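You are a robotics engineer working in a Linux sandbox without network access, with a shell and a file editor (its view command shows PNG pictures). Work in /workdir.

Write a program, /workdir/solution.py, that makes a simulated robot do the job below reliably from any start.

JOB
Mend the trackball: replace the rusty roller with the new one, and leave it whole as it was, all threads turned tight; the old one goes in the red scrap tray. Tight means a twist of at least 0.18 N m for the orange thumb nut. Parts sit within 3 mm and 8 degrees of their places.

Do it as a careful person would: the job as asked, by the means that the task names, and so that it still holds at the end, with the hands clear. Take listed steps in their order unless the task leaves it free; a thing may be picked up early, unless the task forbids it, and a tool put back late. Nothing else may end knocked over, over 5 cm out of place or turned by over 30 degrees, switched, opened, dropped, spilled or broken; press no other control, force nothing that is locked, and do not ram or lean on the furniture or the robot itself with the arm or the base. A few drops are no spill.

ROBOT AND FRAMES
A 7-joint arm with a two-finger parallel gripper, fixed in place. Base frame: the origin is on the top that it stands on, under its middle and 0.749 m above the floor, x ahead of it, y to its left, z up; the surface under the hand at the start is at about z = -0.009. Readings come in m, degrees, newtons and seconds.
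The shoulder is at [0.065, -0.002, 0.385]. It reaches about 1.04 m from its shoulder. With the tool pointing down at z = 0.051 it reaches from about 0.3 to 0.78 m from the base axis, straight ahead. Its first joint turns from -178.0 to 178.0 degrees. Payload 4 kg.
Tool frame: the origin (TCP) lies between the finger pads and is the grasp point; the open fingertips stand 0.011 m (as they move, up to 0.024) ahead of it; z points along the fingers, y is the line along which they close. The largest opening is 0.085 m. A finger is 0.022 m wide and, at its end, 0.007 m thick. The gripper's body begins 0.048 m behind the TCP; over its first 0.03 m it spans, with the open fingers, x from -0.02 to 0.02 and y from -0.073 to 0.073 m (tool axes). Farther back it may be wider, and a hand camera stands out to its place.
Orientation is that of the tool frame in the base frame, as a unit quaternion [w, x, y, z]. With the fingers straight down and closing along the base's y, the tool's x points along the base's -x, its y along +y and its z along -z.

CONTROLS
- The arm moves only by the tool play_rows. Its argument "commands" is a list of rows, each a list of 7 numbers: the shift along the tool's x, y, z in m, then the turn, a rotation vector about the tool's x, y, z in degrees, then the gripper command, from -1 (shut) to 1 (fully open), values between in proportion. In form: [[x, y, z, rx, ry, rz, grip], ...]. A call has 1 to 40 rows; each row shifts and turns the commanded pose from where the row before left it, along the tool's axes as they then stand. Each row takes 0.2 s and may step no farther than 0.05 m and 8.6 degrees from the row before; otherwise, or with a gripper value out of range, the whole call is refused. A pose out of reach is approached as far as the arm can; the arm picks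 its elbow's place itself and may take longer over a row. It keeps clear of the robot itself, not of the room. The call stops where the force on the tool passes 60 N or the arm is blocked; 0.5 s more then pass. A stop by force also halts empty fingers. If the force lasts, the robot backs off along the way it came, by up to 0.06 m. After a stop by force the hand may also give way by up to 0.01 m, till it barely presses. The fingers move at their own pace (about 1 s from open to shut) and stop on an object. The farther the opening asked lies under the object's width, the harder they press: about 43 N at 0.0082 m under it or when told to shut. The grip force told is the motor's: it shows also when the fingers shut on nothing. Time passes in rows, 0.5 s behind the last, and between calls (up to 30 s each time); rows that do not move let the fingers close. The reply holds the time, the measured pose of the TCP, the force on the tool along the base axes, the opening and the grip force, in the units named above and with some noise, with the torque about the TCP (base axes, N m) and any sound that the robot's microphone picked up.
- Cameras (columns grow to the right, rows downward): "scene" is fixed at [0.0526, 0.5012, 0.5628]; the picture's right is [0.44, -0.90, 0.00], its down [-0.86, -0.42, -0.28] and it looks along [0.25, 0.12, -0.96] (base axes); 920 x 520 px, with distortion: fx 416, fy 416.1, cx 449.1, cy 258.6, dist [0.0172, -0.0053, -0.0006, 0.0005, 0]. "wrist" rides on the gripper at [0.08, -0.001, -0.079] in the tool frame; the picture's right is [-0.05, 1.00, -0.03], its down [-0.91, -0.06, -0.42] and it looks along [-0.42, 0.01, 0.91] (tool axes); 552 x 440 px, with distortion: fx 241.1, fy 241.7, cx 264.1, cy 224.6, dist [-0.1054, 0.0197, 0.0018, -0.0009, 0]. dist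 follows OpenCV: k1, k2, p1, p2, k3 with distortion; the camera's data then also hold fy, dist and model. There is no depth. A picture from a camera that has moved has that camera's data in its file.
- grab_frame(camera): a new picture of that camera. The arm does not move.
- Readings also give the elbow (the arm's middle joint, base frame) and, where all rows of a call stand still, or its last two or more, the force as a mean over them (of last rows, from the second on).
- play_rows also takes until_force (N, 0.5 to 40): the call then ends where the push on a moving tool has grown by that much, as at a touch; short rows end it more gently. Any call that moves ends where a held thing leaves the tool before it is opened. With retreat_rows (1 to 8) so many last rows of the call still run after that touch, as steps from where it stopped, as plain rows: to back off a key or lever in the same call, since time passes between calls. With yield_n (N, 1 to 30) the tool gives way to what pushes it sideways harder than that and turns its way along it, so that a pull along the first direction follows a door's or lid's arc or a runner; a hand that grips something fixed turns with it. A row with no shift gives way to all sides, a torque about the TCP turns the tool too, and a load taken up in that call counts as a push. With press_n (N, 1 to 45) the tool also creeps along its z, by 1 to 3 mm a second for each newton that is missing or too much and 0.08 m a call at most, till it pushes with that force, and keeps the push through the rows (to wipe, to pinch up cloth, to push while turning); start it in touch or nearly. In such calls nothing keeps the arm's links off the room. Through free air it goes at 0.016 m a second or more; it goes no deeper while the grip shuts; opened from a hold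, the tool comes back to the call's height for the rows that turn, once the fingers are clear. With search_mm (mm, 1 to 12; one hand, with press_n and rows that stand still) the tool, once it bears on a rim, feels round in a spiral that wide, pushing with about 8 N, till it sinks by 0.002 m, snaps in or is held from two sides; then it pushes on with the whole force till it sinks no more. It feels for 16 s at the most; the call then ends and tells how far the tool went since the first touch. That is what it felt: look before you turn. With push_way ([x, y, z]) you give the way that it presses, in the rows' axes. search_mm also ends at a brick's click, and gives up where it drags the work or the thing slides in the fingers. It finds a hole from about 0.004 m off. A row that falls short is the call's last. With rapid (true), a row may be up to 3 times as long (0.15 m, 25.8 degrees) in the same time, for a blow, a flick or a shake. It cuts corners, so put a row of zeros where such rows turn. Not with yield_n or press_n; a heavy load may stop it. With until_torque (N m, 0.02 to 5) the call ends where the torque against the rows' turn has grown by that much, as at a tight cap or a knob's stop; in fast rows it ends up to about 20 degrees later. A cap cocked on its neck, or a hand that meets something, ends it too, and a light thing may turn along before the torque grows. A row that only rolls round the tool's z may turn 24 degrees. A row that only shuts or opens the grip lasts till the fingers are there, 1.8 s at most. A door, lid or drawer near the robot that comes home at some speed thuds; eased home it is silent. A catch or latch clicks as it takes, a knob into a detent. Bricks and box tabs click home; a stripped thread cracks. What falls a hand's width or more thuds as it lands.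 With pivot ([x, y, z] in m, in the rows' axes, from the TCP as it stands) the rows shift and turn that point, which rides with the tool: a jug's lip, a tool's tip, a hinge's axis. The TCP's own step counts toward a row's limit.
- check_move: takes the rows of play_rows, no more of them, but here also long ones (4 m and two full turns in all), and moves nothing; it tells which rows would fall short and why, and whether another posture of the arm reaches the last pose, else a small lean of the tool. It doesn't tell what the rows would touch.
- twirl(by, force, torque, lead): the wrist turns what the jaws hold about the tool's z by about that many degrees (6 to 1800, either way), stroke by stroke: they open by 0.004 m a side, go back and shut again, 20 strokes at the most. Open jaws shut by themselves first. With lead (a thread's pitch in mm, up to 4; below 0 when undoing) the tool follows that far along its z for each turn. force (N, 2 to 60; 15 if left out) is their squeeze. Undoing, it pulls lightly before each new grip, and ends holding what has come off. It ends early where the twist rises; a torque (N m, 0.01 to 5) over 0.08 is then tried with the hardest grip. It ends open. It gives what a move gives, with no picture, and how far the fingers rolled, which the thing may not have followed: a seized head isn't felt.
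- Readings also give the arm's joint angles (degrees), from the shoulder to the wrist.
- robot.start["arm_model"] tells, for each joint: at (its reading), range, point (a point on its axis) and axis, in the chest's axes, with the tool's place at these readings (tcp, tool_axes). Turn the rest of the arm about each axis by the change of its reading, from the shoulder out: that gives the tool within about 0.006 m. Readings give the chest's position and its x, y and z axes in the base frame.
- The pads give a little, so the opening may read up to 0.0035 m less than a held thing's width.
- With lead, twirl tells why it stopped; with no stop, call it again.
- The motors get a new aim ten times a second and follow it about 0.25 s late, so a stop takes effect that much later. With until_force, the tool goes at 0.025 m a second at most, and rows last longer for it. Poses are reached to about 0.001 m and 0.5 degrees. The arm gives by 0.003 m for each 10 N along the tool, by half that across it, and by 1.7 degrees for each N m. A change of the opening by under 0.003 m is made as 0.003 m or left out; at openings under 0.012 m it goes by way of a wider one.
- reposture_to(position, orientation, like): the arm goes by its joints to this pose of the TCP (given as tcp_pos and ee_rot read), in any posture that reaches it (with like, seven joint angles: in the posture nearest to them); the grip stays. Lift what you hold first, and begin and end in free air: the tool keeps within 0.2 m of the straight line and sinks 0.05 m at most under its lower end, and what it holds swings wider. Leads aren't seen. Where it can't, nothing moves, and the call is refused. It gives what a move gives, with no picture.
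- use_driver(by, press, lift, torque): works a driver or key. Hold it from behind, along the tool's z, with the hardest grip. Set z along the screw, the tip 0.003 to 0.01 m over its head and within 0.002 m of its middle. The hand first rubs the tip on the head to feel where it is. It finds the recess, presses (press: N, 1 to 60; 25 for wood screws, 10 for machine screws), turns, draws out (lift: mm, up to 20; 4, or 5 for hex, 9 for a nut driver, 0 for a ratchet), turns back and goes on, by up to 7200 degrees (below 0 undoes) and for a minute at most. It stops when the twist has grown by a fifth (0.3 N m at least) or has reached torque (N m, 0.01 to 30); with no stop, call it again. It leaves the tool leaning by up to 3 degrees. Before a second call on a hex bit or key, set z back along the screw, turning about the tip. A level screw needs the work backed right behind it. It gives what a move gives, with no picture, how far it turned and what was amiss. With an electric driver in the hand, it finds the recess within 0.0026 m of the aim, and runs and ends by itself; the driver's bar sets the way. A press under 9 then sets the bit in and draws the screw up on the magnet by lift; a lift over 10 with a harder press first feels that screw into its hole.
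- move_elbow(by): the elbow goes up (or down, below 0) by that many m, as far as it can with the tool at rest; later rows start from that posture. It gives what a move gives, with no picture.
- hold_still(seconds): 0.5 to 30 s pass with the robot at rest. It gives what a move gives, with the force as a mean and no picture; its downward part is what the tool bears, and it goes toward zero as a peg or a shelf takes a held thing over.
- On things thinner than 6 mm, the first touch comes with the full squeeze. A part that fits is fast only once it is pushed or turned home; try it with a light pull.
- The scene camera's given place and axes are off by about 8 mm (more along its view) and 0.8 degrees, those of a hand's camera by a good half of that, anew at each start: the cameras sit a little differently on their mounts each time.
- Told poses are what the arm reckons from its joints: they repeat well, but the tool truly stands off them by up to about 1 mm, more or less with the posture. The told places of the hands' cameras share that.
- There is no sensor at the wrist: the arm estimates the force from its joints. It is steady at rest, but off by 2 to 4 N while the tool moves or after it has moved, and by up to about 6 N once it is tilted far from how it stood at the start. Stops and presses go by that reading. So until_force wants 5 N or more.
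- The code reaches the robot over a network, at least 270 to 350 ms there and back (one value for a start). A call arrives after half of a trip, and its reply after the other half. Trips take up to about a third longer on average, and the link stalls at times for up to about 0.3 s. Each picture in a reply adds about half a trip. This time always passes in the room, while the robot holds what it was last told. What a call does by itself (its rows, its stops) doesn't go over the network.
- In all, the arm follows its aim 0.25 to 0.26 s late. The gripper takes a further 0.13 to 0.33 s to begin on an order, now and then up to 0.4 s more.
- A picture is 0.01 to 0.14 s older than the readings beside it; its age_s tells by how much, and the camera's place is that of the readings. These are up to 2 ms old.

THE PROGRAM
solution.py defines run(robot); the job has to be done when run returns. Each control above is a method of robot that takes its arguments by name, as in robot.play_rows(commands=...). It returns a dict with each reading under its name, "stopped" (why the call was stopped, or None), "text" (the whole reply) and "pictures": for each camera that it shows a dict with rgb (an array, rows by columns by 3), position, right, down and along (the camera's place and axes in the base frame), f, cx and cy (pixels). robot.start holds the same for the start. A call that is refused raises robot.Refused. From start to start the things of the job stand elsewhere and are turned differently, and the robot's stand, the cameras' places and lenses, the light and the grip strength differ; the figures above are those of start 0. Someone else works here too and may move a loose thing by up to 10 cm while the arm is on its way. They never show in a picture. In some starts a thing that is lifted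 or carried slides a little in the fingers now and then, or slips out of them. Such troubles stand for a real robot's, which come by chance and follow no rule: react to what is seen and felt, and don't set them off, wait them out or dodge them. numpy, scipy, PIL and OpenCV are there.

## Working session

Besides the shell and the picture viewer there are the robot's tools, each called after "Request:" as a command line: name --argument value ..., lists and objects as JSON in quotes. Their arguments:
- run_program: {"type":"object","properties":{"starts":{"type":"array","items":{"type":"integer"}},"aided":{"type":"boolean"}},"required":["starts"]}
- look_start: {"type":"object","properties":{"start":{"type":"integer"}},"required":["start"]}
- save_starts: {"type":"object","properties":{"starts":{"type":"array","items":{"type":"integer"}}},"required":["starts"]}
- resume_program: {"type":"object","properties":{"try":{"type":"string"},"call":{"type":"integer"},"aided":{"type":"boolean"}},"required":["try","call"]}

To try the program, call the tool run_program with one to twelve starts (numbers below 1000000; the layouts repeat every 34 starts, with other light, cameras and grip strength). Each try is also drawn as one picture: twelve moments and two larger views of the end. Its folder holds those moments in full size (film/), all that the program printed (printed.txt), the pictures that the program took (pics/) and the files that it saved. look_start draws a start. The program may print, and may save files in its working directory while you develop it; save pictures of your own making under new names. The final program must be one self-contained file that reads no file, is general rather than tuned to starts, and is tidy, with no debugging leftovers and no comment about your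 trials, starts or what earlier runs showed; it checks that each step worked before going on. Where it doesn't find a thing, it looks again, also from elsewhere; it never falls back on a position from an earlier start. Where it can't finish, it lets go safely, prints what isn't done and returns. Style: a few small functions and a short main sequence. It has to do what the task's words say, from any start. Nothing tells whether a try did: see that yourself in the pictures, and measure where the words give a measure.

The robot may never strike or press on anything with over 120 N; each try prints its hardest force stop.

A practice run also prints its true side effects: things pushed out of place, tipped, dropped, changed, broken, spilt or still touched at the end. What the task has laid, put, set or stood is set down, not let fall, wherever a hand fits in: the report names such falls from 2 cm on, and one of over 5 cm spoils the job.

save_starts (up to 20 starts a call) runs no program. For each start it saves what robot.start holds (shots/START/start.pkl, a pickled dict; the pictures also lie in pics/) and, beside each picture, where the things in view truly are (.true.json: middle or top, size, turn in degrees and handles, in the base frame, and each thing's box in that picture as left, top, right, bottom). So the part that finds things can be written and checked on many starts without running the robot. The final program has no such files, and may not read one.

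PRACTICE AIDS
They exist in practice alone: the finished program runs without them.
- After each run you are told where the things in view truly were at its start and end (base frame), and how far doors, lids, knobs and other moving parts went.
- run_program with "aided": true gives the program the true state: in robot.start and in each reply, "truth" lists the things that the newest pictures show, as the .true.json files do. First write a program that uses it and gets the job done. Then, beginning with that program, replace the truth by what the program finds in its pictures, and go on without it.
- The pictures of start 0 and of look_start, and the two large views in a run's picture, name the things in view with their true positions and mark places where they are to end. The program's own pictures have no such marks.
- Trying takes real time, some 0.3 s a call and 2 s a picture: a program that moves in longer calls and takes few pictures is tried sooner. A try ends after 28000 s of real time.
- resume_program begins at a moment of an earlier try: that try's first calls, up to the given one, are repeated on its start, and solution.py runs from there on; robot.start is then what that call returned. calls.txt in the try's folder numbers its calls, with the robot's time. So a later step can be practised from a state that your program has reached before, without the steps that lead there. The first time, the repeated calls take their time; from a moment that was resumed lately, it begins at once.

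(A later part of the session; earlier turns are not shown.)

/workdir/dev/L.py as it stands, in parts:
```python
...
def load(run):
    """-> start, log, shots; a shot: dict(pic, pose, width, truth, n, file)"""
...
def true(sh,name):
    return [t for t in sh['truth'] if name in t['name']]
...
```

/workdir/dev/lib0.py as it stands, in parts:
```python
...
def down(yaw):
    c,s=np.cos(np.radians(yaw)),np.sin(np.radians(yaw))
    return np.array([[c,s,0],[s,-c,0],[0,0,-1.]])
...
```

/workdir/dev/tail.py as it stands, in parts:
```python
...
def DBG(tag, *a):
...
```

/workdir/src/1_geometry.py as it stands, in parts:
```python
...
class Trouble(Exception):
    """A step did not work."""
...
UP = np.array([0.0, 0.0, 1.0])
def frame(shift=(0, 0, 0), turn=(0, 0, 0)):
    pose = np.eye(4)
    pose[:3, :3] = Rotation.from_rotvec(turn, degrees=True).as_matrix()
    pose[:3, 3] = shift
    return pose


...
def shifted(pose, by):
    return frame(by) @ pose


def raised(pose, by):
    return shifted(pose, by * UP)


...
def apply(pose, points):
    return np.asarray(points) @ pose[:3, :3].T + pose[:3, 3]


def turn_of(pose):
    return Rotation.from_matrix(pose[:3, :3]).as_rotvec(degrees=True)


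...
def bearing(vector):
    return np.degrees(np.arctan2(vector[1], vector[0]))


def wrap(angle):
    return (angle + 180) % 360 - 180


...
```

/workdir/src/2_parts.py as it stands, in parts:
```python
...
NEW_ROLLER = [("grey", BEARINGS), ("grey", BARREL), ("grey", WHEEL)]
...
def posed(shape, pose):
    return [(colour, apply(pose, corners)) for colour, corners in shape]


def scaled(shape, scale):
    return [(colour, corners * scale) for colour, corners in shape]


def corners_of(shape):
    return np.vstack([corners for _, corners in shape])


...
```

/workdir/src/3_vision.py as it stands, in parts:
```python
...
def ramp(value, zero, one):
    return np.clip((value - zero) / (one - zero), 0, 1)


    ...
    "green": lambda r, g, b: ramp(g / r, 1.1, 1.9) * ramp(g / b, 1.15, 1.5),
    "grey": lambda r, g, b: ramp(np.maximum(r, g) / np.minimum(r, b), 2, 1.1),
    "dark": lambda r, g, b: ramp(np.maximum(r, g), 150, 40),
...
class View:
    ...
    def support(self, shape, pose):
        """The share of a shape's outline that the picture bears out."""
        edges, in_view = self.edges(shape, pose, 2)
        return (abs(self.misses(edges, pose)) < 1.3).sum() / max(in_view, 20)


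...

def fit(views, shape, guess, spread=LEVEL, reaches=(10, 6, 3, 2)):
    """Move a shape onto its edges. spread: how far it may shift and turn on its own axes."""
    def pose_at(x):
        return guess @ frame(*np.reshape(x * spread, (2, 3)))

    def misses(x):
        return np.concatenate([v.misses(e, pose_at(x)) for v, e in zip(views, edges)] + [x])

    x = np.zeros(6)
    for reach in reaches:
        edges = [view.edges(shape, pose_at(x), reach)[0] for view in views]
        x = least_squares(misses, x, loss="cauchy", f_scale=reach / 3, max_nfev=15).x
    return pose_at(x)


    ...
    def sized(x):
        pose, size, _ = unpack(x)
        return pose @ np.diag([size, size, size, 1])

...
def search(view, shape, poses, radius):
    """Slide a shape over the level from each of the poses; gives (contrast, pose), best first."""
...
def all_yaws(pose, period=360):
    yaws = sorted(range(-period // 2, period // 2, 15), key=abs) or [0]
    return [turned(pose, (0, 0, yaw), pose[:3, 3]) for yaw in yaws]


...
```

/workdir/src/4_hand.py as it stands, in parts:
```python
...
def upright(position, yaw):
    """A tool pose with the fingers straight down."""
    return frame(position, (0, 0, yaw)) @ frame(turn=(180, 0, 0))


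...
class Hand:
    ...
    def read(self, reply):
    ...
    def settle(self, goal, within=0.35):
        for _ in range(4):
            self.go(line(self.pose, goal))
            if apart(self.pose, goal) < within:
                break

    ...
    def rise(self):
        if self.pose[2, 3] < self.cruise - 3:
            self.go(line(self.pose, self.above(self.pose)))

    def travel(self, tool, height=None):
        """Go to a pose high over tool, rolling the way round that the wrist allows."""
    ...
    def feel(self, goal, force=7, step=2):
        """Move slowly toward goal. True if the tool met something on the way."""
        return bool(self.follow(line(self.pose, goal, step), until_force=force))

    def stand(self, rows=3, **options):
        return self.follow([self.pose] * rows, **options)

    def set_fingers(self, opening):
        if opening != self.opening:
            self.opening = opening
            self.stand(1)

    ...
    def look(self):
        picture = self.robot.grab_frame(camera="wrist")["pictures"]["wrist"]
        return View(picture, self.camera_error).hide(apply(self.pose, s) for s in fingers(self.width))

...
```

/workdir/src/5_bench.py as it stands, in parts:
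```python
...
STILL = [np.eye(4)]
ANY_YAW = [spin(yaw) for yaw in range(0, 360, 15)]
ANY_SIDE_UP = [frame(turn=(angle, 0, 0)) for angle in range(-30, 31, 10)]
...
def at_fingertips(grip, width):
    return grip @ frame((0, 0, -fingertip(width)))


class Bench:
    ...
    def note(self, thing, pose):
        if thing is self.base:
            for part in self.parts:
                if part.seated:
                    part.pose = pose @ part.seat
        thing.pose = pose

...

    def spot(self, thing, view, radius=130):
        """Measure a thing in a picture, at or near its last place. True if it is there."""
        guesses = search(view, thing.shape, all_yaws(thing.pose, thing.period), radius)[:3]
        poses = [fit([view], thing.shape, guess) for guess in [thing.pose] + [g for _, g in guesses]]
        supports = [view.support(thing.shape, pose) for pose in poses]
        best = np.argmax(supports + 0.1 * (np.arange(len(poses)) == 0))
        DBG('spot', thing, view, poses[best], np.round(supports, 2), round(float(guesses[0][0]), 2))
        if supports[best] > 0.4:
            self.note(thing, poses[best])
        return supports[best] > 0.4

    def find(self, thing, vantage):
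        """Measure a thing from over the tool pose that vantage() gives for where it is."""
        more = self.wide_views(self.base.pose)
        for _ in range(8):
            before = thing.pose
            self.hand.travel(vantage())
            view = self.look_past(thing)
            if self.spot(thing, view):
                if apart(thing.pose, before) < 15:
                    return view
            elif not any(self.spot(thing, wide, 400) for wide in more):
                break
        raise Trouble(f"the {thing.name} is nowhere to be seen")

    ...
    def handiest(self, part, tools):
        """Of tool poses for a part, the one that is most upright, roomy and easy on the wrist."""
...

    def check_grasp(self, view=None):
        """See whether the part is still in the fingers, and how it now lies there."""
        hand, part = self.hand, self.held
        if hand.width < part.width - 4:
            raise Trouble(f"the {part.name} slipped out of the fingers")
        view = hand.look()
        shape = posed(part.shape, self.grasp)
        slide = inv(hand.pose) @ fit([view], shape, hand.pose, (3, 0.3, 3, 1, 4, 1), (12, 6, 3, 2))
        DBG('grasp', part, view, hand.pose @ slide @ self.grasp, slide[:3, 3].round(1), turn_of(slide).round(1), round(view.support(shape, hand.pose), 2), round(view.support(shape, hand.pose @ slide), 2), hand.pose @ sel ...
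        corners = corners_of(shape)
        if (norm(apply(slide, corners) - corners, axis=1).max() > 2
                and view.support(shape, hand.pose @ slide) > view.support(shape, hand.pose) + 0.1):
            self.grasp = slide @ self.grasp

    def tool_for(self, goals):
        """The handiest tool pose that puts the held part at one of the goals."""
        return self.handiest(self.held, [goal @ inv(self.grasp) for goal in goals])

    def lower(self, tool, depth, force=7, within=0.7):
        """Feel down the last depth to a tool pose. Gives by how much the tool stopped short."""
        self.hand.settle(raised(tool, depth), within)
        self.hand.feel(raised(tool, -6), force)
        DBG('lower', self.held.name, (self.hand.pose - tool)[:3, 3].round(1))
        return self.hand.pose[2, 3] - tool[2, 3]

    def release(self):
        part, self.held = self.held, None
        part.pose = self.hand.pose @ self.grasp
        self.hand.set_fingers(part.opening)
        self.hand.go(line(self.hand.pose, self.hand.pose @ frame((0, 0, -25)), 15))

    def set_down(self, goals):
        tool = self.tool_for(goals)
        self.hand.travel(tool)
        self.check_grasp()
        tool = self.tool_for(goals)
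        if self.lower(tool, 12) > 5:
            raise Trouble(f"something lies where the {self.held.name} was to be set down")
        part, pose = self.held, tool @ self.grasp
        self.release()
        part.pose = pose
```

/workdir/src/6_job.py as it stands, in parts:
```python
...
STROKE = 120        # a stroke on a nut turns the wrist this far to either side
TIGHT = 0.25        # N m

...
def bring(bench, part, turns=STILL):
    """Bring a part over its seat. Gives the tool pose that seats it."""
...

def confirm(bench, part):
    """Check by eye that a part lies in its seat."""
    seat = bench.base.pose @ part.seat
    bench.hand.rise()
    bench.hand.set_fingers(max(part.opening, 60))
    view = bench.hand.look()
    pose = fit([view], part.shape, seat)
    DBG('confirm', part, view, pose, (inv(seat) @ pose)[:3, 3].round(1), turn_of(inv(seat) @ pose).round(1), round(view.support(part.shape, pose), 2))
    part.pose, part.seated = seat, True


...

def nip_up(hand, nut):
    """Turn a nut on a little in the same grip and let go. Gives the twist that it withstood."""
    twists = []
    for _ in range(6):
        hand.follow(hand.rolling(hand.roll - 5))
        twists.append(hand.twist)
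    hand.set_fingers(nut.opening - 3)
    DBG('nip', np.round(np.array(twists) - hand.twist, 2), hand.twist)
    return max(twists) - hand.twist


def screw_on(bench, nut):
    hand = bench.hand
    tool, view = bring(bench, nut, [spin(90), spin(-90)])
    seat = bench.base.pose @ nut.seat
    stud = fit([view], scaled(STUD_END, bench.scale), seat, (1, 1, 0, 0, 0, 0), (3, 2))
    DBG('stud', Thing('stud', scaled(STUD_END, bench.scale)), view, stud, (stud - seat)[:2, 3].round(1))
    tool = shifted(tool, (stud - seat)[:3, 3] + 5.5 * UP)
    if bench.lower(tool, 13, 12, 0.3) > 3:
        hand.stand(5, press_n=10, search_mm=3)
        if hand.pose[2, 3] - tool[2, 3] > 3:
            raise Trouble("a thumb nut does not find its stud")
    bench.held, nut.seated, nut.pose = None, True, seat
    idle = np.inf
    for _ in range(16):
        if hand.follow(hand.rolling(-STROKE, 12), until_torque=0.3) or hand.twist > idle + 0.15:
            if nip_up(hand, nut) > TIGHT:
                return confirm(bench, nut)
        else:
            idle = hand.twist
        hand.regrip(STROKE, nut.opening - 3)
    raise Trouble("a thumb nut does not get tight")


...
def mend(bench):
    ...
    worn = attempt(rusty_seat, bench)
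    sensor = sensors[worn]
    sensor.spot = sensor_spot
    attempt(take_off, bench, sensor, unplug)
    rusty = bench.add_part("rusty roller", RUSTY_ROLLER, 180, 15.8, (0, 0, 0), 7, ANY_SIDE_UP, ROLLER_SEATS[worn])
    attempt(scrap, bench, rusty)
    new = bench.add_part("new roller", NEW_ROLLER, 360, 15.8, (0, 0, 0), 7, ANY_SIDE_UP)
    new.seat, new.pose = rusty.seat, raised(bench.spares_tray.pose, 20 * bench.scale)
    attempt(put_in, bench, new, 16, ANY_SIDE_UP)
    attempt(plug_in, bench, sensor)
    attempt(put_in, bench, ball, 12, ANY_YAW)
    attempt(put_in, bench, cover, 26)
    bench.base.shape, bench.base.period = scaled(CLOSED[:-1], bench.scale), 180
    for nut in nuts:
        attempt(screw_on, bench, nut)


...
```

View /workdir/dev/m.png

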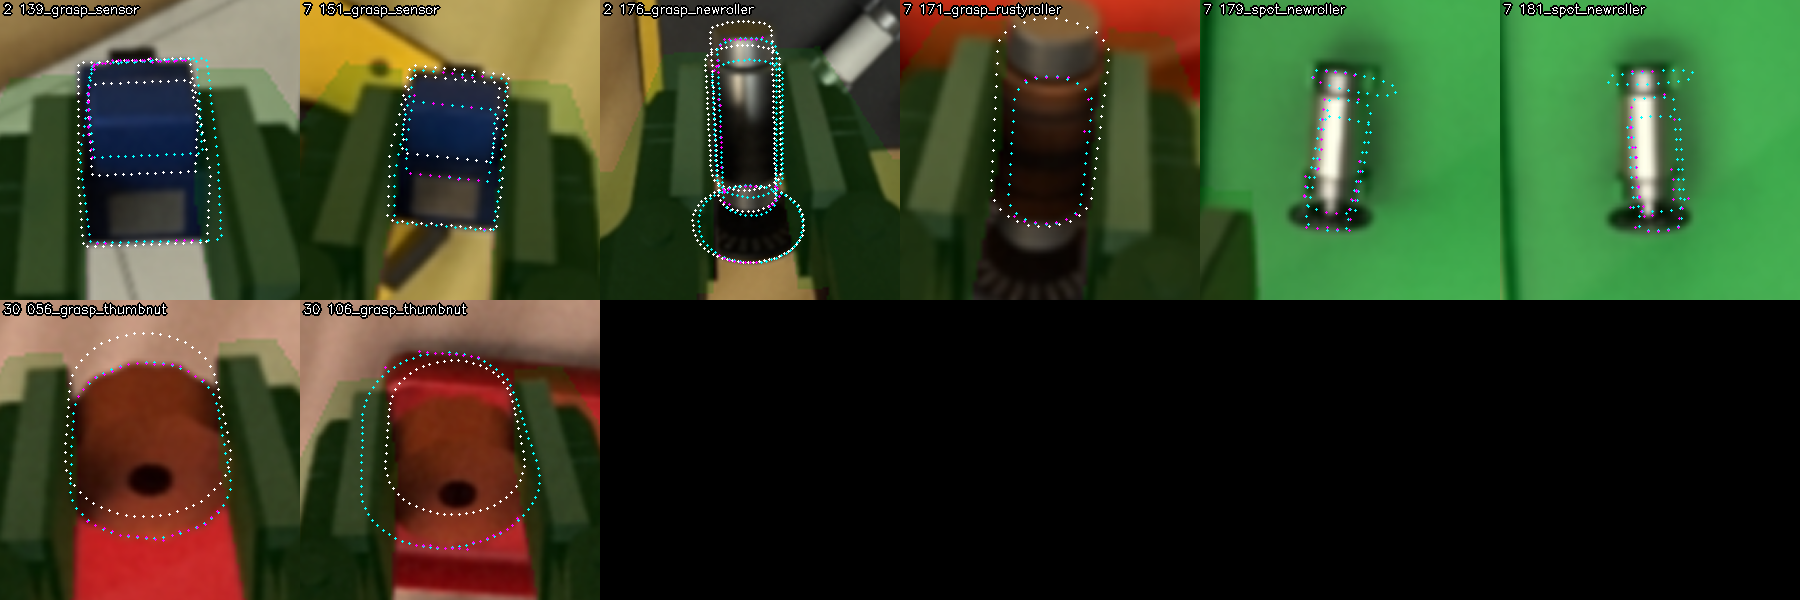

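```bash
cd /workdir && python3 - <<'E'
p='/workdir/src/3_vision.py'; s=open(p).read()
s=s.replace('''ramp(np.maximum(r, g) / np.minimum(r, b), 1.9, 1.3)''','X').replace('''ramp(np.maximum(r, g) / np.minimum(r, b), 2, 1.1)''','''ramp(np.ptp([r, g, b], axis=0), 85, 15)''')
s=s.replace('''def fit(views''','''def residuals(views, edges, pose, reach):
    """The misses in all views, with the far ones played down."""
    misses = np.concatenate([view.misses(found, pose) for view, found in zip(views, edges)])
    return reach / 2 * np.arctan(misses * 2 / reach)


def fit(views''')
s=s.replace('''    def misses(x):
        return np.concatenate([v.misses(e, pose_at(x)) for v, e in zip(views, edges)] + [x])

''','').replace('''    def misses(x):
        pose = sized(x)
        return np.concatenate([v.misses(e, pose) for v, e in zip(views, edges)] + [x])

''','')
s=s.replace('''least_squares(misses, x, loss="cauchy", f_scale=reach / 3, max_nfev=15).x
    return pose_at''','''least_squares(lambda x: np.r_[residuals(views, edges, pose_at(x), reach), x], x).x
    return pose_at''')
s=s.replace('''least_squares(misses, x, loss="cauchy", f_scale=reach / 3, max_nfev=15).x''','''least_squares(lambda x: np.r_[residuals(views, edges, sized(x), reach), x], x).x''')
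open(p,'w').write(s)

p='/workdir/src/5_bench.py'; s=open(p).read()
a=s.index('    def spot('); b=s.index('    def find(')
s=s[:a]+'''    def spot(self, thing, view, radius=130):
        """Measure a thing in a picture, at or near its last place. True if it is there."""
        contrast, guess = search(view, thing.shape, all_yaws(thing.pose, thing.period), radius)[0]
        stayed, moved = (fit([view], thing.shape, pose) for pose in (thing.pose, guess))
        supports = [view.support(thing.shape, pose) for pose in (stayed, moved)]
        found = max(supports) > 0.4 and contrast > 0.25
        DBG('spot', thing, view, stayed if supports[0] > supports[1] else moved, np.round(supports, 2), round(float(contrast), 2))
        if found:
            self.note(thing, stayed if supports[0] > supports[1] else moved)
        return found

'''+s[b:]
a=s.index('    def check_grasp('); b=s.index('    def tool_for(')
s=s[:a]+'''    def check_grasp(self):
        """See whether the part is still in the fingers, and whether it has slid there."""
        hand, part = self.hand, self.held
        if hand.width < part.width - 4:
            raise Trouble(f"the {part.name} slipped out of the fingers")
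        view, shape = hand.look(), posed(part.shape, self.grasp)
        play = (2, 0.5, 2, 2, 3, 1) if np.ptp(corners_of(part.shape)) > 100 else (0, 0, 1, 0, 0, 0)
        poses = [fit([view], shape, raised(hand.pose, -by), play, (5, 2)) for by in (0, 3, 6, 9)]
        pose = max(poses, key=lambda pose: view.support(shape, pose))
        DBG('grasp', part, view, pose @ self.grasp, (inv(hand.pose) @ pose)[:3, 3].round(1), turn_of(inv(hand.pose) @ pose).round(1), round(view.support(shape, hand.pose), 2), round(view.support(shape, pose), 2), hand.pose @ self.grasp)
        if view.support(shape, pose) > view.support(shape, hand.pose) + 0.25:
            self.grasp = inv(hand.pose) @ pose @ self.grasp

'''+s[b:]
s=s.replace('''        tool = self.tool_for(goals)
        self.hand.travel(tool)
        self.check_grasp()
        tool = self.tool_for(goals)
        if self.lower(tool, 12) > 5:
            raise Trouble(f"something lies where the {self.held.name} was to be set down")
        part, pose = self.held, tool @ self.grasp
        self.release()
        part.pose = pose
''','''        part, goal = self.held, self.tool_for(goals) @ self.grasp
        self.hand.travel(goal @ inv(self.grasp))
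        self.check_grasp()
        if self.lower(goal @ inv(self.grasp), 16) > 8:
            raise Trouble(f"something lies where the {part.name} was to be set down")
        self.release()
        part.pose = goal
''')
open(p,'w').write(s)

p='/workdir/src/6_job.py'; s=open(p).read()
s=s.replace('''TIGHT = 0.25 ''','''THREAD = 6          # how far a nut runs down its stud
TIGHT = 0.25 ''')
s=s.replace('''10, 3):
                return
''','''10, 3):
                bench.grasp = frame((0, 0, -THREAD)) @ bench.grasp
                return
''')
a=s.index('def confirm('); b=s.index('def nip_up(')
s=s[:a]+'''def press_home(bench, part, point, forces=()):
    """Press on a point of a part with the shut fingers, and feel that it is down in its seat."""
    hand, seat = bench.hand, bench.base.pose @ part.seat
    top = seat @ bench.sized(upright(point, 0))
    home = bench.handiest(part, [at_fingertips(top @ turn, 0) for turn in ANY_YAW[::6]])
    hand.rise()
    hand.set_fingers(0)
    hand.travel(home)
    hand.settle(raised(home, 14), 1.5)
    hand.feel(raised(home, -6), 8)
    DBG('touch', part.name, (hand.pose - home)[:3, 3].round(1))
    for force in forces:
        hand.stand(8, press_n=force, yield_n=2)
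        DBG('press', force, (hand.pose - home)[:3, 3].round(1))
    if abs(hand.pose[2, 3] - home[2, 3]) > 2:
        raise Trouble(f"the {part.name} is not down in its seat")
    part.pose, part.seated = seat, True
    hand.rise()


def put_in(bench, part, depth, top, turns=STILL):
    tool, _ = bring(bench, part, turns)
    for nudge in ((0, 0), (1.2, 0), (-1.2, 0), (0, 1.2), (0, -1.2)):
        if bench.lower(shifted(tool, (tool @ bench.grasp)[:3, :2] @ nudge), depth, within=0.5) < 6:
            bench.release()
            return press_home(bench, part, top)
    raise Trouble(f"the {part.name} does not go into its place")


def plug_in(bench, sensor):
    hand = bench.hand
    tool, _ = bring(bench, sensor)
    if bench.lower(tool, 14, within=0.3) > 5:
        hand.stand(5, press_n=8, search_mm=3)
        DBG('searched', (hand.pose - tool)[:3, 3].round(1))
        if hand.pose[2, 3] - tool[2, 3] > 5:
            raise Trouble("the sensor does not find its socket")
    bench.release()
    press_home(bench, sensor, (0, 0, 33.1), (20, 35, 45))


'''+s[b:]
s=s.replace('5.5 * UP','THREAD * UP').replace('return confirm(bench, nut)','return press_home(bench, nut, (0, 0, 15.4))')
s=s.replace('''        hand.stand(5, press_n=10, search_mm=3)
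''','''        hand.stand(5, press_n=10, search_mm=3)
        DBG('searched', (hand.pose - tool)[:3, 3].round(1))
''')
s=s.replace('new, 16, ANY_SIDE_UP','new, 18, (0, 0, 7.9), ANY_SIDE_UP').replace('ball, 12, ANY_YAW','ball, 14, (0, 0, 28.6), ANY_YAW').replace('cover, 26)','cover, 26, (48, 38, 4))')
open(p,'w').write(s)
E
cat > dev/t_new.py <<'E'
exec(open('/workdir/dev/L.py').read())
res=pickle.load(open('/workdir/dev/cal16.pkl','rb')); cases=[]
for s,(B,sc,err) in res.items():
    if s in (1,13): continue
    st,log,sh=load(f'016_start{s}')
    cases+=[(s,sh[k],frame(err[:3,3]) if s==21 else err,sc,B[2,3]) for k in (5,6)]
st,log,sh=load('017_start7'); cases+=[(7,x,frame((-1,1.2,-7.6),(-.35,.05,-.3)),.976,55.4-60.7) for x in sh if x['n'] in (179,181,190)]
for s,x,err,sc,z in cases:
    v=view(x,err); t=true(x,'new roller')[0]; c=np.multiply(t['centre'],1e3); shape=scaled(NEW_ROLLER,sc)
    f=search(v,shape,all_yaws(frame((c[0]+20,c[1]-20,z+20*sc))),130)
    p=fit([v],shape,f[0][1]); fl=max(a for a,q in f if q[:3,0]@p[:3,0]<0)
    print(s,'%.2f flipped %.2f'%(f[0][0],fl),(apply(p,(3.85*sc,0,0))-c)@p[:3,:2],'%.1f'%wrap(bearing(p[:,0])-t['yaw']),'sup %.2f'%v.support(shape,p), 'wheel %.2f / %.2f'%(v.support(shape[2:],p),v.support(shape[2:],fit([v],shape,p@frame((7.7,0,0),(0,0,180))))))
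E
python3 dev/t_new.py
```

```text
2 0.60 flipped 0.51 [-0.07 -0.99] 1.0 sup 0.63 wheel 0.75 / 0.24
2 0.60 flipped 0.49 [-0.12 -1.21] 0.8 sup 0.59 wheel 0.89 / 0.21
4 0.66 flipped 0.58 [ 0.54 -0.7 ] -1.2 sup 0.68 wheel 0.65 / 0.20
4 0.63 flipped 0.53 [ 0.62 -1.04] 0.0 sup 0.71 wheel 0.85 / 0.30
8 0.57 flipped 0.52 [-2.36 -0.45] 0.7 sup 0.57 wheel 0.58 / 0.17
8 0.58 flipped 0.50 [-0.55 -0.32] -0.6 sup 0.61 wheel 0.77 / 0.29
21 0.45 flipped 0.44 [-1.33  2.68] -3.4 sup 0.54 wheel 0.15 / 0.15
21 0.51 flipped 0.46 [-1.04  2.2 ] 2.1 sup 0.61 wheel 0.78 / 0.29
29 0.56 flipped 0.50 [-0.17 -0.14] 0.0 sup 0.70 wheel 0.80 / 0.25
29 0.52 flipped 0.46 [0.15 0.08] -0.5 sup 0.74 wheel 0.85 / 0.08
30 0.46 flipped 0.42 [-0.7   0.27] 0.7 sup 0.72 wheel 0.50 / 0.20
30 0.51 flipped 0.46 [-0.65 -0.67] 0.9 sup 0.64 wheel 0.86 / 0.18
7 0.53 flipped 0.51 [ 116.89 -111.  ] 41.2 sup 0.40 wheel 0.25 / 0.40
7 0.55 flipped 0.47 [-0.29  0.53] -2.2 sup 0.60 wheel 0.80 / 0.35
7 0.56 flipped 0.48 [-0.32 -2.02] -0.4 sup 0.57 wheel 0.75 / 0.35
```

```bash
cd /workdir && ls && ls dev src && wc -l src/* && cat src/1_geometry.py src/2_parts.py
```

```text
__pycache__
dev
pics
runs
shots
solution.py
src
start0
dev:
D.npy
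L.py
build.sh
cal16.pkl
ds.sh
e_survey.py
g1.py
g2.py
lib0.py
m.png
m2.png
mont.py
ov.py
ov_scene_0.png
ov_scene_12.png
ov_scene_24.png
ov_wrist_0.png
ov_wrist_17.png
slides.py
t_blind.py
t_cal.py
t_col.py
t_free.py
t_new.py
t_plate.py
t_scene.py
tail.py
v0.py

src:
1_geometry.py
2_parts.py
3_vision.py
4_hand.py
5_bench.py
6_job.py
   98 src/1_geometry.py
   53 src/2_parts.py
  268 src/3_vision.py
  174 src/4_hand.py
  220 src/5_bench.py
  281 src/6_job.py
 1094 total
"""Mend a trackball: open it, swap the rusty roller for the new one, and close it again.

Lengths are in mm and angles in degrees. Poses are 4 x 4 matrices in the robot's base frame.
"""
from dataclasses import dataclass
from itertools import chain

import cv2
import numpy as np
from numpy.linalg import inv, norm
from scipy.optimize import least_squares
from scipy.spatial.transform import Rotation


class Trouble(Exception):
    """A step did not work."""


# ---------------------------------------------------------------- geometry

UP = np.array([0.0, 0.0, 1.0])


def frame(shift=(0, 0, 0), turn=(0, 0, 0)):
    pose = np.eye(4)
    pose[:3, :3] = Rotation.from_rotvec(turn, degrees=True).as_matrix()
    pose[:3, 3] = shift
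    return pose


def spin(yaw):
    return frame(turn=(0, 0, yaw))


def shifted(pose, by):
    return frame(by) @ pose


def raised(pose, by):
    return shifted(pose, by * UP)


def turned(pose, turn, pivot):
    return frame(pivot, turn) @ frame(-pivot) @ pose


def apply(pose, points):
    return np.asarray(points) @ pose[:3, :3].T + pose[:3, 3]


def turn_of(pose):
    return Rotation.from_matrix(pose[:3, :3]).as_rotvec(degrees=True)


def turn_between(a, b):
    """The shortest turn that takes direction a to direction b."""
    axis = np.cross(a, b)
    return axis / max(norm(axis), 1e-9) * np.degrees(np.arctan2(norm(axis), np.dot(a, b)))


def bearing(vector):
    return np.degrees(np.arctan2(vector[1], vector[0]))


def wrap(angle):
    return (angle + 180) % 360 - 180


def apart(a, b):
    """The level distance between two poses."""
    return norm(a[:2, 3] - b[:2, 3])


def box(xs, ys, zs):
    return np.array([[x, y, z] for x in xs for y in ys for z in zs], float)


def post(radius, zs, x=0, y=0):
    ring = np.radians(np.arange(0, 360, 10))
    return np.array([[x + radius * np.cos(a), y + radius * np.sin(a), z] for z in zs for a in ring])


def rod(radius, xs):
    return post(radius, xs)[:, [2, 0, 1]]


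def sphere(radius):
    levels = np.radians(np.arange(-85, 90, 10))
    return np.vstack([post(radius * np.cos(a), [radius * np.sin(a)]) for a in levels])


def level_grid(centre, radius, cell):
    """Points of a level square round centre; rows run along y and columns along x."""
    count = int(radius / cell)
    x, y = np.meshgrid(*[np.arange(-count, count + 1) * cell] * 2)
    return np.dstack([x, y, 0 * x]) + centre


# ---------------------------------------------------------------- the things
# A shape is a list of (colour, corners of a convex solid) at nominal size, lowest solid first.

NUT = [("orange", post(12.45, (0, 15.4)))]
COVER = [("yellow", box((-73, 73), (-64, 64), (0, 4))),
         ("dark", post(34, (4, 11))),
         ("dark", box((-19.6, 19.6), (50.6, 57.8), (4, 19.6))),
         ("dark", box((-19.6, 19.6), (-57.8, -50.6), (4, 19.6)))]
BALL = [("red", sphere(28.6))]
SENSOR = [("blue", box((-6.9, 6.9), (-8.8, 8.8), (8.4, 33.1))),
          ("blue", box((-16.3, -6.9), (-6.9, 6.9), (25.2, 32.8)))]
LABEL = [("not blue", box((-4.1, 4.1), (-5.15, 5.15), (33.1, 33.2)))]
BARREL, BEARINGS, WHEEL = rod(7.9, (-13.4, 13.4)), rod(6.5, (-19.5, 19.5)), rod(12.7, (25.4, 27.2))
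NEW_ROLLER = [("grey", BEARINGS), ("grey", BARREL), ("grey", WHEEL)]
RUSTY_ROLLER = [("rust", BARREL)]
BASE = [("dark", box((-79.3, 79.3), (-73.4, 73.4), (2, 14))),
        ("yellow", box((-70.4, 70.4), (-72.2, -64), (13.9, 14)))]
SCRAP_TRAY = [("red", box((-64, 64), (-64, 64), (2, 28)))]
SPARES_TRAY = [("green", box((-75, 75), (-90, 90), (0, 10)))]

# Where the parts sit, in the frame of the trackball's base.
COVER_SEAT = frame((0, 0, 58.2))
NUT_SEATS = [frame((-58, 0, 62.2)), frame((58, 0, 62.2))]
BALL_SEAT = frame((0, 0, 53.6))
ROLLER_SEATS = [frame((0, -29.2, 31.8)), frame((-29.2, 0, 31.8), (0, 0, 90))]
SENSOR_SEATS = [seat @ frame((41.2, 0, -9.8)) for seat in ROLLER_SEATS]


def posed(shape, pose):
    return [(colour, apply(pose, corners)) for colour, corners in shape]


def scaled(shape, scale):
    return [(colour, corners * scale) for colour, corners in shape]


def corners_of(shape):
    return np.vstack([corners for _, corners in shape])


def rim_of(tray):
    x, y, z = corners_of(tray).max(0)
    walls = box((x - 4, x), (-y, y), (0, z)), box((-x, x), (y - 4, y), (0, z))
    return [(tray[0][0], wall * [side, side, 1]) for wall in walls for side in (-1, 1)]


CLOSED = posed(COVER, COVER_SEAT) + [("red", np.r_[post(24, [69]), post(15, [78])])]
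STUD_END = [("not yellow", post(3, (10, 12.8)))]
POSTS = ([("dark", post(6, (14, 58.2), x, y)) for x in (-64, 64) for y in (-54, 54)]
         + [("dark", post(4, (14, 75), x)) for x in (-58, 58)])
STAND = [("dark", box((-120, 122), (-120, 238), (0, 102))), ("grey", post(55, (0, 450), 60))]
```

```bash
cd /workdir && cat src/3_vision.py
```

```text
# ---------------------------------------------------------------- seeing

def ramp(value, zero, one):
    return np.clip((value - zero) / (one - zero), 0, 1)


COLOURS = {
    "yellow": lambda r, g, b: ramp(b / g, .8, .25) * ramp(g / r, .48, .6) * ramp(g / r, 1.25, 1.05),
    "orange": lambda r, g, b: ramp(g / r, .8, .5) * ramp(g / r, .22, .34) * ramp(b / g, 1.05, .8),
    "red": lambda r, g, b: ramp(g / r, .65, .28),
    "rust": lambda r, g, b: ramp(g / r, .95, .5),
    "blue": lambda r, g, b: ramp(b / r, 1.05, 1.8) * ramp(b / g, 1, 1.25),
    "green": lambda r, g, b: ramp(g / r, 1.1, 1.9) * ramp(g / b, 1.15, 1.5),
    "grey": lambda r, g, b: ramp(np.ptp([r, g, b], axis=0), 85, 15),
    "dark": lambda r, g, b: ramp(np.maximum(r, g), 150, 40),
}


def tone(rgb, colour):
    """How much each pixel has the named colour, from 0 to 1."""
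    if colour.startswith("not "):
        return 1 - tone(rgb, colour[4:])
    return COLOURS[colour](*np.moveaxis(np.maximum(rgb, 0) + 8, -1, 0))


def paint(canvas, points, value):
    hull = cv2.convexHull(np.round(points * 16).astype(np.int32))
    cv2.fillConvexPoly(canvas, hull, value, shift=4)


def camera_pose(picture):
    pose = frame(np.multiply(picture["position"], 1000))
    pose[:3, :3] = np.c_[picture["right"], picture["down"], picture["along"]]
    return pose


class View:
    """A picture with its camera. error is the camera's true pose in its told frame."""

    def __init__(self, picture, error=np.eye(4)):
        self.rgb = cv2.GaussianBlur(np.asarray(picture["rgb"], np.float32), (0, 0), 0.7)
        self.told = camera_pose(picture)
        self.pose = self.told @ error
        self.focal = np.array([picture["f"], picture.get("fy", picture["f"])])
        self.centre = np.array([picture["cx"], picture["cy"]])
        self.distortion = picture.get("dist", np.zeros(5))
        self.clear = np.zeros(self.rgb.shape[:2], np.float32)
        self.clear[3:-3, 3:-3] = 1

    def hide(self, solids):
        """Disregard the pixels that these solids cover."""
        for corners in solids:
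            paint(self.clear, self.project(corners), 0)
        return self

    def slopes(self, points):
        local = apply(inv(self.pose), points)
        return np.clip(local[..., :2] / np.maximum(local[..., 2:], 1), -3, 3)

    def project(self, points):
        x, y = np.moveaxis(self.slopes(points), -1, 0)
        k1, k2, p1, p2, k3 = self.distortion
        r = np.minimum(x * x + y * y, 4)
        bent = [x * k + 2 * p1 * x * y + p2 * (r + 2 * x * x),
                y * k + 2 * p2 * x * y + p1 * (r + 2 * y * y)]
        return np.stack(bent, -1) * self.focal + self.centre

    def sample(self, pixels):
        """The colours at a grid of pixel positions, and which of them are in clear view."""
        pixels = pixels.astype(np.float32)
        return (cv2.remap(self.rgb, pixels, None, cv2.INTER_CUBIC, borderMode=cv2.BORDER_REPLICATE),
                cv2.remap(self.clear, pixels, None, cv2.INTER_LINEAR) > 0.99)

    def shows(self, points):
        return self.sample(self.project(points)[None])[1][0]

    def outline(self, corners):
        """Points along a solid's outline, as weights of its corners, with pixels and normals."""
        hull = cv2.convexHull(np.float32(self.slopes(corners) * 1000), returnPoints=False)[:, 0]
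        first, second = hull, np.roll(hull, -1)
        pixels = self.project(corners)
        ends = np.r_[0, np.cumsum(norm(pixels[second] - pixels[first], axis=1))]
        count = int(np.clip(ends[-1] / 2.5, 12, 160))
        spots = (np.arange(count) + 0.5) / count * ends[-1]
        side = np.searchsorted(ends, spots) - 1
        share = (spots - ends[side]) / np.diff(ends)[side]
        weights = np.zeros((count, len(corners)))
        weights[np.arange(count), first[side]] = 1 - share
        weights[np.arange(count), second[side]] = share
        points = weights @ corners
        pixels = self.project(points)
        along = self.project(points + 0.01 * (corners[second] - corners[first])[side]) - pixels
        return weights, pixels, along[:, ::-1] * [1, -1] / (norm(along, axis=1)[:, None] + 1e-12)

    def edges(self, shape, pose, reach):
        """Look up to reach pixels across a shape's outline for where its colours end.

        Gives rows of (point of the shape, pixel found, normal) and the number of points in view.
        """
        steps = np.arange(-reach - 2, reach + 2.1, 0.5)
        found, in_view = [], 0
        for colour, corners in shape:
            weights, pixels, normals = self.outline(apply(pose, corners))
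            rgb, clear = self.sample(pixels[:, None] + steps[:, None] * normals[:, None])
            tones = tone(rgb, colour)
            drop = tones[:, :-8] - tones[:, 8:]
            slope = norm(rgb[:, 5:-3] - rgb[:, 3:-5], axis=2)
            peak = (slope >= np.roll(slope, 1, 1)) & (slope > np.roll(slope, -1, 1))
            peak &= (drop > 0.15) & clear[:, :-8] & clear[:, 8:]
            merit = peak * drop * np.sqrt(slope) * np.exp(-0.5 * (steps[4:-4] / reach) ** 2)
            row, best = np.arange(len(pixels)), merit[:, 1:-1].argmax(1) + 1
            before, top, after = (slope[row, best + k] for k in (-1, 0, 1))
            offset = steps[best + 4] + (after - before) / np.maximum(2 * top - before - after, 1e-6) / 4
            rows = np.c_[weights @ corners, pixels + offset[:, None] * normals, normals]
            found.append(rows[merit[row, best] > 0])
            in_view += clear[:, len(steps) // 2].sum()
        return np.vstack(found), in_view

    def misses(self, edges, pose):
        """By how many pixels the shape at pose misses the edges found."""
        return ((self.project(apply(pose, edges[:, :3])) - edges[:, 3:5]) * edges[:, 5:]).sum(1)

    def support(self, shape, pose):
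        """The share of a shape's outline that the picture bears out."""
        edges, in_view = self.edges(shape, pose, 2)
        return (abs(self.misses(edges, pose)) < 1.3).sum() / max(in_view, 20)


LEVEL = (8, 8, 0, 0, 0, 8)


def residuals(views, edges, pose, reach):
    """The misses in all views, with the far ones played down."""
    misses = np.concatenate([view.misses(found, pose) for view, found in zip(views, edges)])
    return reach / 2 * np.arctan(misses * 2 / reach)


def fit(views, shape, guess, spread=LEVEL, reaches=(10, 6, 3, 2)):
    """Move a shape onto its edges. spread: how far it may shift and turn on its own axes."""
    def pose_at(x):
        return guess @ frame(*np.reshape(x * spread, (2, 3)))

    x = np.zeros(6)
    for reach in reaches:
        edges = [view.edges(shape, pose_at(x), reach)[0] for view in views]
        x = least_squares(lambda x: np.r_[residuals(views, edges, pose_at(x), reach), x], x).x
    return pose_at(x)


def calibrate(views, shape, guess, scale, error):
    """Fit a level shape's pose and scale together with the error of the hand's camera."""
    spread = np.array([20, 20, 8, 0.1, 6, 6, 12, 0.6, 0.6, 0.6])

    def unpack(x):
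        x = x * spread
        camera = error @ frame(x[4:7], x[7:])
        for view in views:
            view.pose = view.told @ camera
        return guess @ frame((x[0], x[1], 0), (0, 0, x[2])), scale + x[3], camera

    def sized(x):
        pose, size, _ = unpack(x)
        return pose @ np.diag([size, size, size, 1])

    x = np.zeros(10)
    for reach in (16, 12, 8, 4, 2, 2):
        pose = sized(x)
        edges = [view.edges(shape, pose, reach)[0] for view in views]
        x = least_squares(lambda x: np.r_[residuals(views, edges, sized(x), reach), x], x).x
    return unpack(x)


def search(view, shape, poses, radius):
    """Slide a shape over the level from each of the poses; gives (contrast, pose), best first."""
    corners = corners_of(shape)
    middle = (corners.min(0) + corners.max(0)) / 2
    size = norm(corners - middle, axis=1).max()
    cell = max(size / 24, radius / 200)
    centre = np.mean([apply(pose, middle) for pose in poses], axis=0)
    grid = level_grid(centre, radius + 2 * size, cell)
    rgb, clear = view.sample(view.project(grid))
    colours = sorted({colour for colour, _ in shape if not colour.startswith("not ")})
    tones = [tone(rgb, colour) * clear for colour in colours]
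    eye, half = view.pose[:3, 3], int(2 * size / cell)

    def slide(pose):
        here = apply(pose, middle)
        labels = np.zeros((2 * half + 1,) * 2, np.uint8)
        for colour, points in posed(shape, pose):
            cast = eye + (points - eye) * (centre[2] - eye[2]) / (points[:, 2:] - eye[2])
            label = colours.index(colour) + 1 if colour in colours else 99
            paint(labels, (cast - here)[:, :2] / cell + half, label)
        around = cv2.dilate(labels, np.ones((9, 9), np.uint8)) > 0
        contrast = 1
        for label, seen in enumerate(tones, 1):
            inside, outside = labels == label, around & (labels != label)
            kernel = inside / max(inside.sum(), 1) - outside / max(outside.sum(), 1)
            contrast *= cv2.matchTemplate(seen, np.float32(kernel), cv2.TM_CCORR).clip(0)
        row, column = np.unravel_index(contrast.argmax(), contrast.shape)
        shift = (grid[row + half, column + half] - here) * [1, 1, 0]
        return contrast.max() ** (1 / len(tones)), shifted(pose, shift)

    return sorted((slide(slide(pose)[1]) for pose in poses), key=lambda found: -found[0])


def all_yaws(pose, period=360):
    yaws = sorted(range(-period // 2, period // 2, 15), key=abs) or [0]
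    return [turned(pose, (0, 0, yaw), pose[:3, 3]) for yaw in yaws]


class Chart:
    """A top view of the table round the trackball that tells where there is room."""
    CELL = 4

    def __init__(self, views, footprint):
        self.centre = footprint.mean(0)
        self.grid = level_grid(self.centre, 440, self.CELL)
        self.distance = norm(self.grid - self.centre, axis=2)
        bare, trays, paper = np.zeros((3, *self.distance.shape), bool)
        for view in views:
            rgb, clear = view.sample(view.project(self.grid))
            shades = np.log(np.maximum(rgb, 0) + 8)
            wood = np.median(shades[clear & (abs(self.distance - 140) < 20)], axis=0)
            r, g, b = np.moveaxis(shades - wood, -1, 0)
            bare |= clear & (norm([(r - g) / 0.1, (g - b) / 0.22, g / 0.6], axis=0) < 1)
            trays |= clear & (tone(rgb, "red") + tone(rgb, "green") > 0.6)
            paper |= clear & (b - r > 0.15) & (g > -0.1)
        self.bare = self.solid(bare, 5)
        self.leaflet = self.grid[self.largest(self.solid(paper & ~self.bare, 11))]
        row = np.r_[footprint, self.grid[self.solid(trays, 9)]]
        # The floor may look like the table, so only what lies between the things counts as table.
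        self.on_table = self.depth(self.cover(np.r_[row, self.leaflet]))
        self.off_row = self.depth(~self.cover(row))

    @staticmethod
    def solid(mask, size):
        return cv2.medianBlur(np.uint8(mask), size) > 0

    def largest(self, mask):
        labels = cv2.connectedComponents(np.uint8(self.depth(~mask) < 30))[1]
        return mask & (labels == np.bincount(labels[mask], minlength=1).argmax())

    def depth(self, mask):
        return cv2.distanceTransform(np.uint8(mask), cv2.DIST_L2, 5) * self.CELL

    def cover(self, points):
        mask = np.zeros(self.distance.shape, np.uint8)
        paint(mask, (points - self.grid[0, 0])[:, :2] / self.CELL, 1)
        return mask > 0

    def spot_for(self, shape, taken):
        """A pose for a shape on bare table, in easy reach and clear of the footprints taken."""
        free = self.bare & ~np.any([self.cover(points) for points in taken], axis=0)
        room = self.depth(free) - self.depth(~free)
        reach = norm((self.grid - SHOULDER)[..., :2], axis=2)
        toll = 0.3 * np.maximum(abs(reach - 500) - 140, 0) + 0.01 * self.distance + 0.1 * self.off_row
        toll += 2 * np.maximum(20 + corners_of(shape)[:, 0].max() / 3 - self.on_table, 0)
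        toll += 1000 * (self.on_table == 0)
        spots = []
        for pose in all_yaws(frame(self.centre), 180):
            outline = self.cover(apply(pose, corners_of(shape)))[80:-80, 80:-80]
            merit = np.minimum(cv2.erode(room, np.uint8(outline)), 45) - toll
            best = np.unravel_index(merit.argmax(), merit.shape)
            spots.append((merit[best], shifted(pose, self.grid[best] - self.centre)))
        return max(spots, key=lambda spot: spot[0])
```

```bash
cd /workdir && cat src/4_hand.py
```

```text
# ---------------------------------------------------------------- the hand

SHOULDER = np.array([60.0, 0.0, 385.0])
WRIST = (0, 0, -309.5)
REACH = (260, 718)
WIDE = 85
SURVEY_HEIGHT = 330


def upright(position, yaw):
    """A tool pose with the fingers straight down."""
    return frame(position, (0, 0, yaw)) @ frame(turn=(180, 0, 0))


def azimuth(pose):
    return bearing(pose[:3, 3] - SHOULDER)


def roll_of(tool):
    """The wrist's turn from its middle, where the hand's camera is on the side away from the arm."""
    return wrap(bearing(tool[:3, 0]) - azimuth(tool))


def in_reach(tool):
    wrist = apply(tool, WRIST) - SHOULDER
    return norm(wrist[:2]) > REACH[0] and norm(wrist) < REACH[1]


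def leaning(tool):
    """A pose leant toward or away from the arm by as little as brings it into reach."""
    axis = spin(azimuth(tool))[:3, 1]
    for angle in sorted(range(-45, 46), key=abs):
        pose = turned(tool, angle * axis, tool[:3, 3])
        if in_reach(pose):
            return pose
    raise Trouble("a place is out of reach")


def fingertip(width):
    """How far the fingertips stand ahead of the TCP."""
    return np.sqrt(57.15 ** 2 - (width / 2 - 5.4) ** 2) - 33


def fingers(width):
    """Solids that enclose the fingers, in the tool frame."""
    tip, face = fingertip(width), width / 2
    pad = np.r_[box((-12, 12), (face, face + 9), [tip]), box((-12, 12), (face, face + 16), [tip - 38])]
    links = np.r_[box((-19, 19), (face + 5, face + 33), [tip - 39]), box((-20, 20), (4, 72), [-55])]
    return [solid * [1, side, 1] for solid in (pad, links) for side in (-1, 1)]


def hand_points(width):
    """Points all through the fingers, the gripper's body and its camera, in the tool frame."""
    solids = fingers(width) + [box((-38, 38), (-50, 50), (-150, -75)),
                               box((55, 110), (-28, 28), (-150, -62))]
    u = np.linspace((1, 0), (0, 1), 7)
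    return np.vstack([np.kron(np.kron(u, u), u) @ corners for corners in solids])


def line(start, end, step=40):
    shift, turn = end[:3, 3] - start[:3, 3], turn_of(end @ inv(start))
    count = int(max(norm(shift) / step, norm(turn) / 8)) + 1
    return [shifted(turned(start, turn * share, start[:3, 3]), shift * share)
            for share in np.arange(1, count + 1) / count]


class Hand:
    """The robot's controls, in terms of tool poses."""

    def __init__(self, robot):
        self.robot = robot
        self.opening = WIDE
        self.camera_error = np.eye(4)
        self.cruise = 155
        self.read(robot.start)

    def read(self, reply):
        self.reply = reply
        self.pose = frame(np.multiply(reply["tcp_pos"], 1000))
        self.pose[:3, :3] = Rotation.from_quat(np.roll(reply["ee_rot"], -1)).as_matrix()
        self.width = reply["gripper_width"] * 1000
        self.force = np.array(reply.get("mean force", reply["wrist_force"]))
        self.twist = reply["wrist_torque"][2]
        last_joint = reply["joint angles"][6]
        self.roll = last_joint + wrap(roll_of(self.pose) - last_joint)

    def rows(self, poses):
        steps = [inv(a) @ b for a, b in zip([self.pose] + poses, poses)]
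        grip = 2 * self.opening / WIDE - 1
        return np.round([[*step[:3, 3] / 1000, *turn_of(step), grip] for step in steps], 6).tolist()

    def play(self, rows, **options):
        """Gives the reason if the robot stopped early."""
        for first in range(0, len(rows), 40):
            self.read(self.robot.play_rows(commands=rows[first:first + 40], **options))
            if self.reply["stopped"]:
                break
        return self.reply["stopped"]

    def follow(self, poses, **options):
        return self.play(self.rows(poses), **options)

    def go(self, poses):
        """Go through poses in free air and come to rest."""
        stop = self.follow(poses + poses[-1:])
        if stop:
            raise Trouble(f"a move ended early ({stop})")

    def settle(self, goal, within=0.35):
        for _ in range(4):
            self.go(line(self.pose, goal))
            if apart(self.pose, goal) < within:
                break

    def above(self, tool, height=None):
        return raised(tool, (height or self.cruise) - tool[2, 3])

    def rise(self):
        if self.pose[2, 3] < self.cruise - 3:
            self.go(line(self.pose, self.above(self.pose)))

    def travel(self, tool, height=None):
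        """Go to a pose high over tool, rolling the way round that the wrist allows."""
        goal = leaning(self.above(tool, height))
        top = max(goal[2, 3], self.pose[2, 3])
        start, end = leaning(self.above(self.pose, top)), leaning(self.above(goal, top))
        roll = self.roll - roll_of(goal)
        count = abs(roll) / 8 + len(line(start, end @ spin(-roll)))
        level = line(start, end @ spin(-roll), (apart(start, end) + 1e-9) / count)
        level = [pose @ spin(roll * (i + 1) / len(level)) for i, pose in enumerate(level)]
        self.go(line(self.pose, start) + level + line(end, goal))

    def hover(self, pose, roll=0, height=None, offset=(0, 0, 0)):
        self.travel(upright(pose[:3, 3], azimuth(pose) + roll) @ frame(offset), height)

    def feel(self, goal, force=7, step=2):
        """Move slowly toward goal. True if the tool met something on the way."""
        return bool(self.follow(line(self.pose, goal, step), until_force=force))

    def stand(self, rows=3, **options):
        return self.follow([self.pose] * rows, **options)

    def set_fingers(self, opening):
        if opening != self.opening:
            self.opening = opening
            self.stand(1)

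    def tug(self, by, **options):
        """Pull up. True if what the fingers hold came along freely."""
        goal = raised(self.pose, by)
        self.follow([goal] * 3, **options)
        return goal[2, 3] - self.pose[2, 3] < 1.8

    def rolling(self, roll, step=23):
        """The poses on the way to a turn of the wrist."""
        count = int(abs(self.roll - roll) / step) + 1
        return [self.pose @ spin((self.roll - roll) * (i + 1) / count) for i in range(count)]

    def regrip(self, roll, opening):
        """Let go, turn the wrist and grip again."""
        self.opening = opening
        rows = self.rows([self.pose] + self.rolling(roll))
        self.opening = 0
        if self.play(rows + self.rows([self.pose])):
            raise Trouble("the wrist could not turn")

    def look(self):
        picture = self.robot.grab_frame(camera="wrist")["pictures"]["wrist"]
        return View(picture, self.camera_error).hide(apply(self.pose, s) for s in fingers(self.width))

    def overview(self):
        return View(self.robot.grab_frame(camera="scene")["pictures"]["scene"])
```

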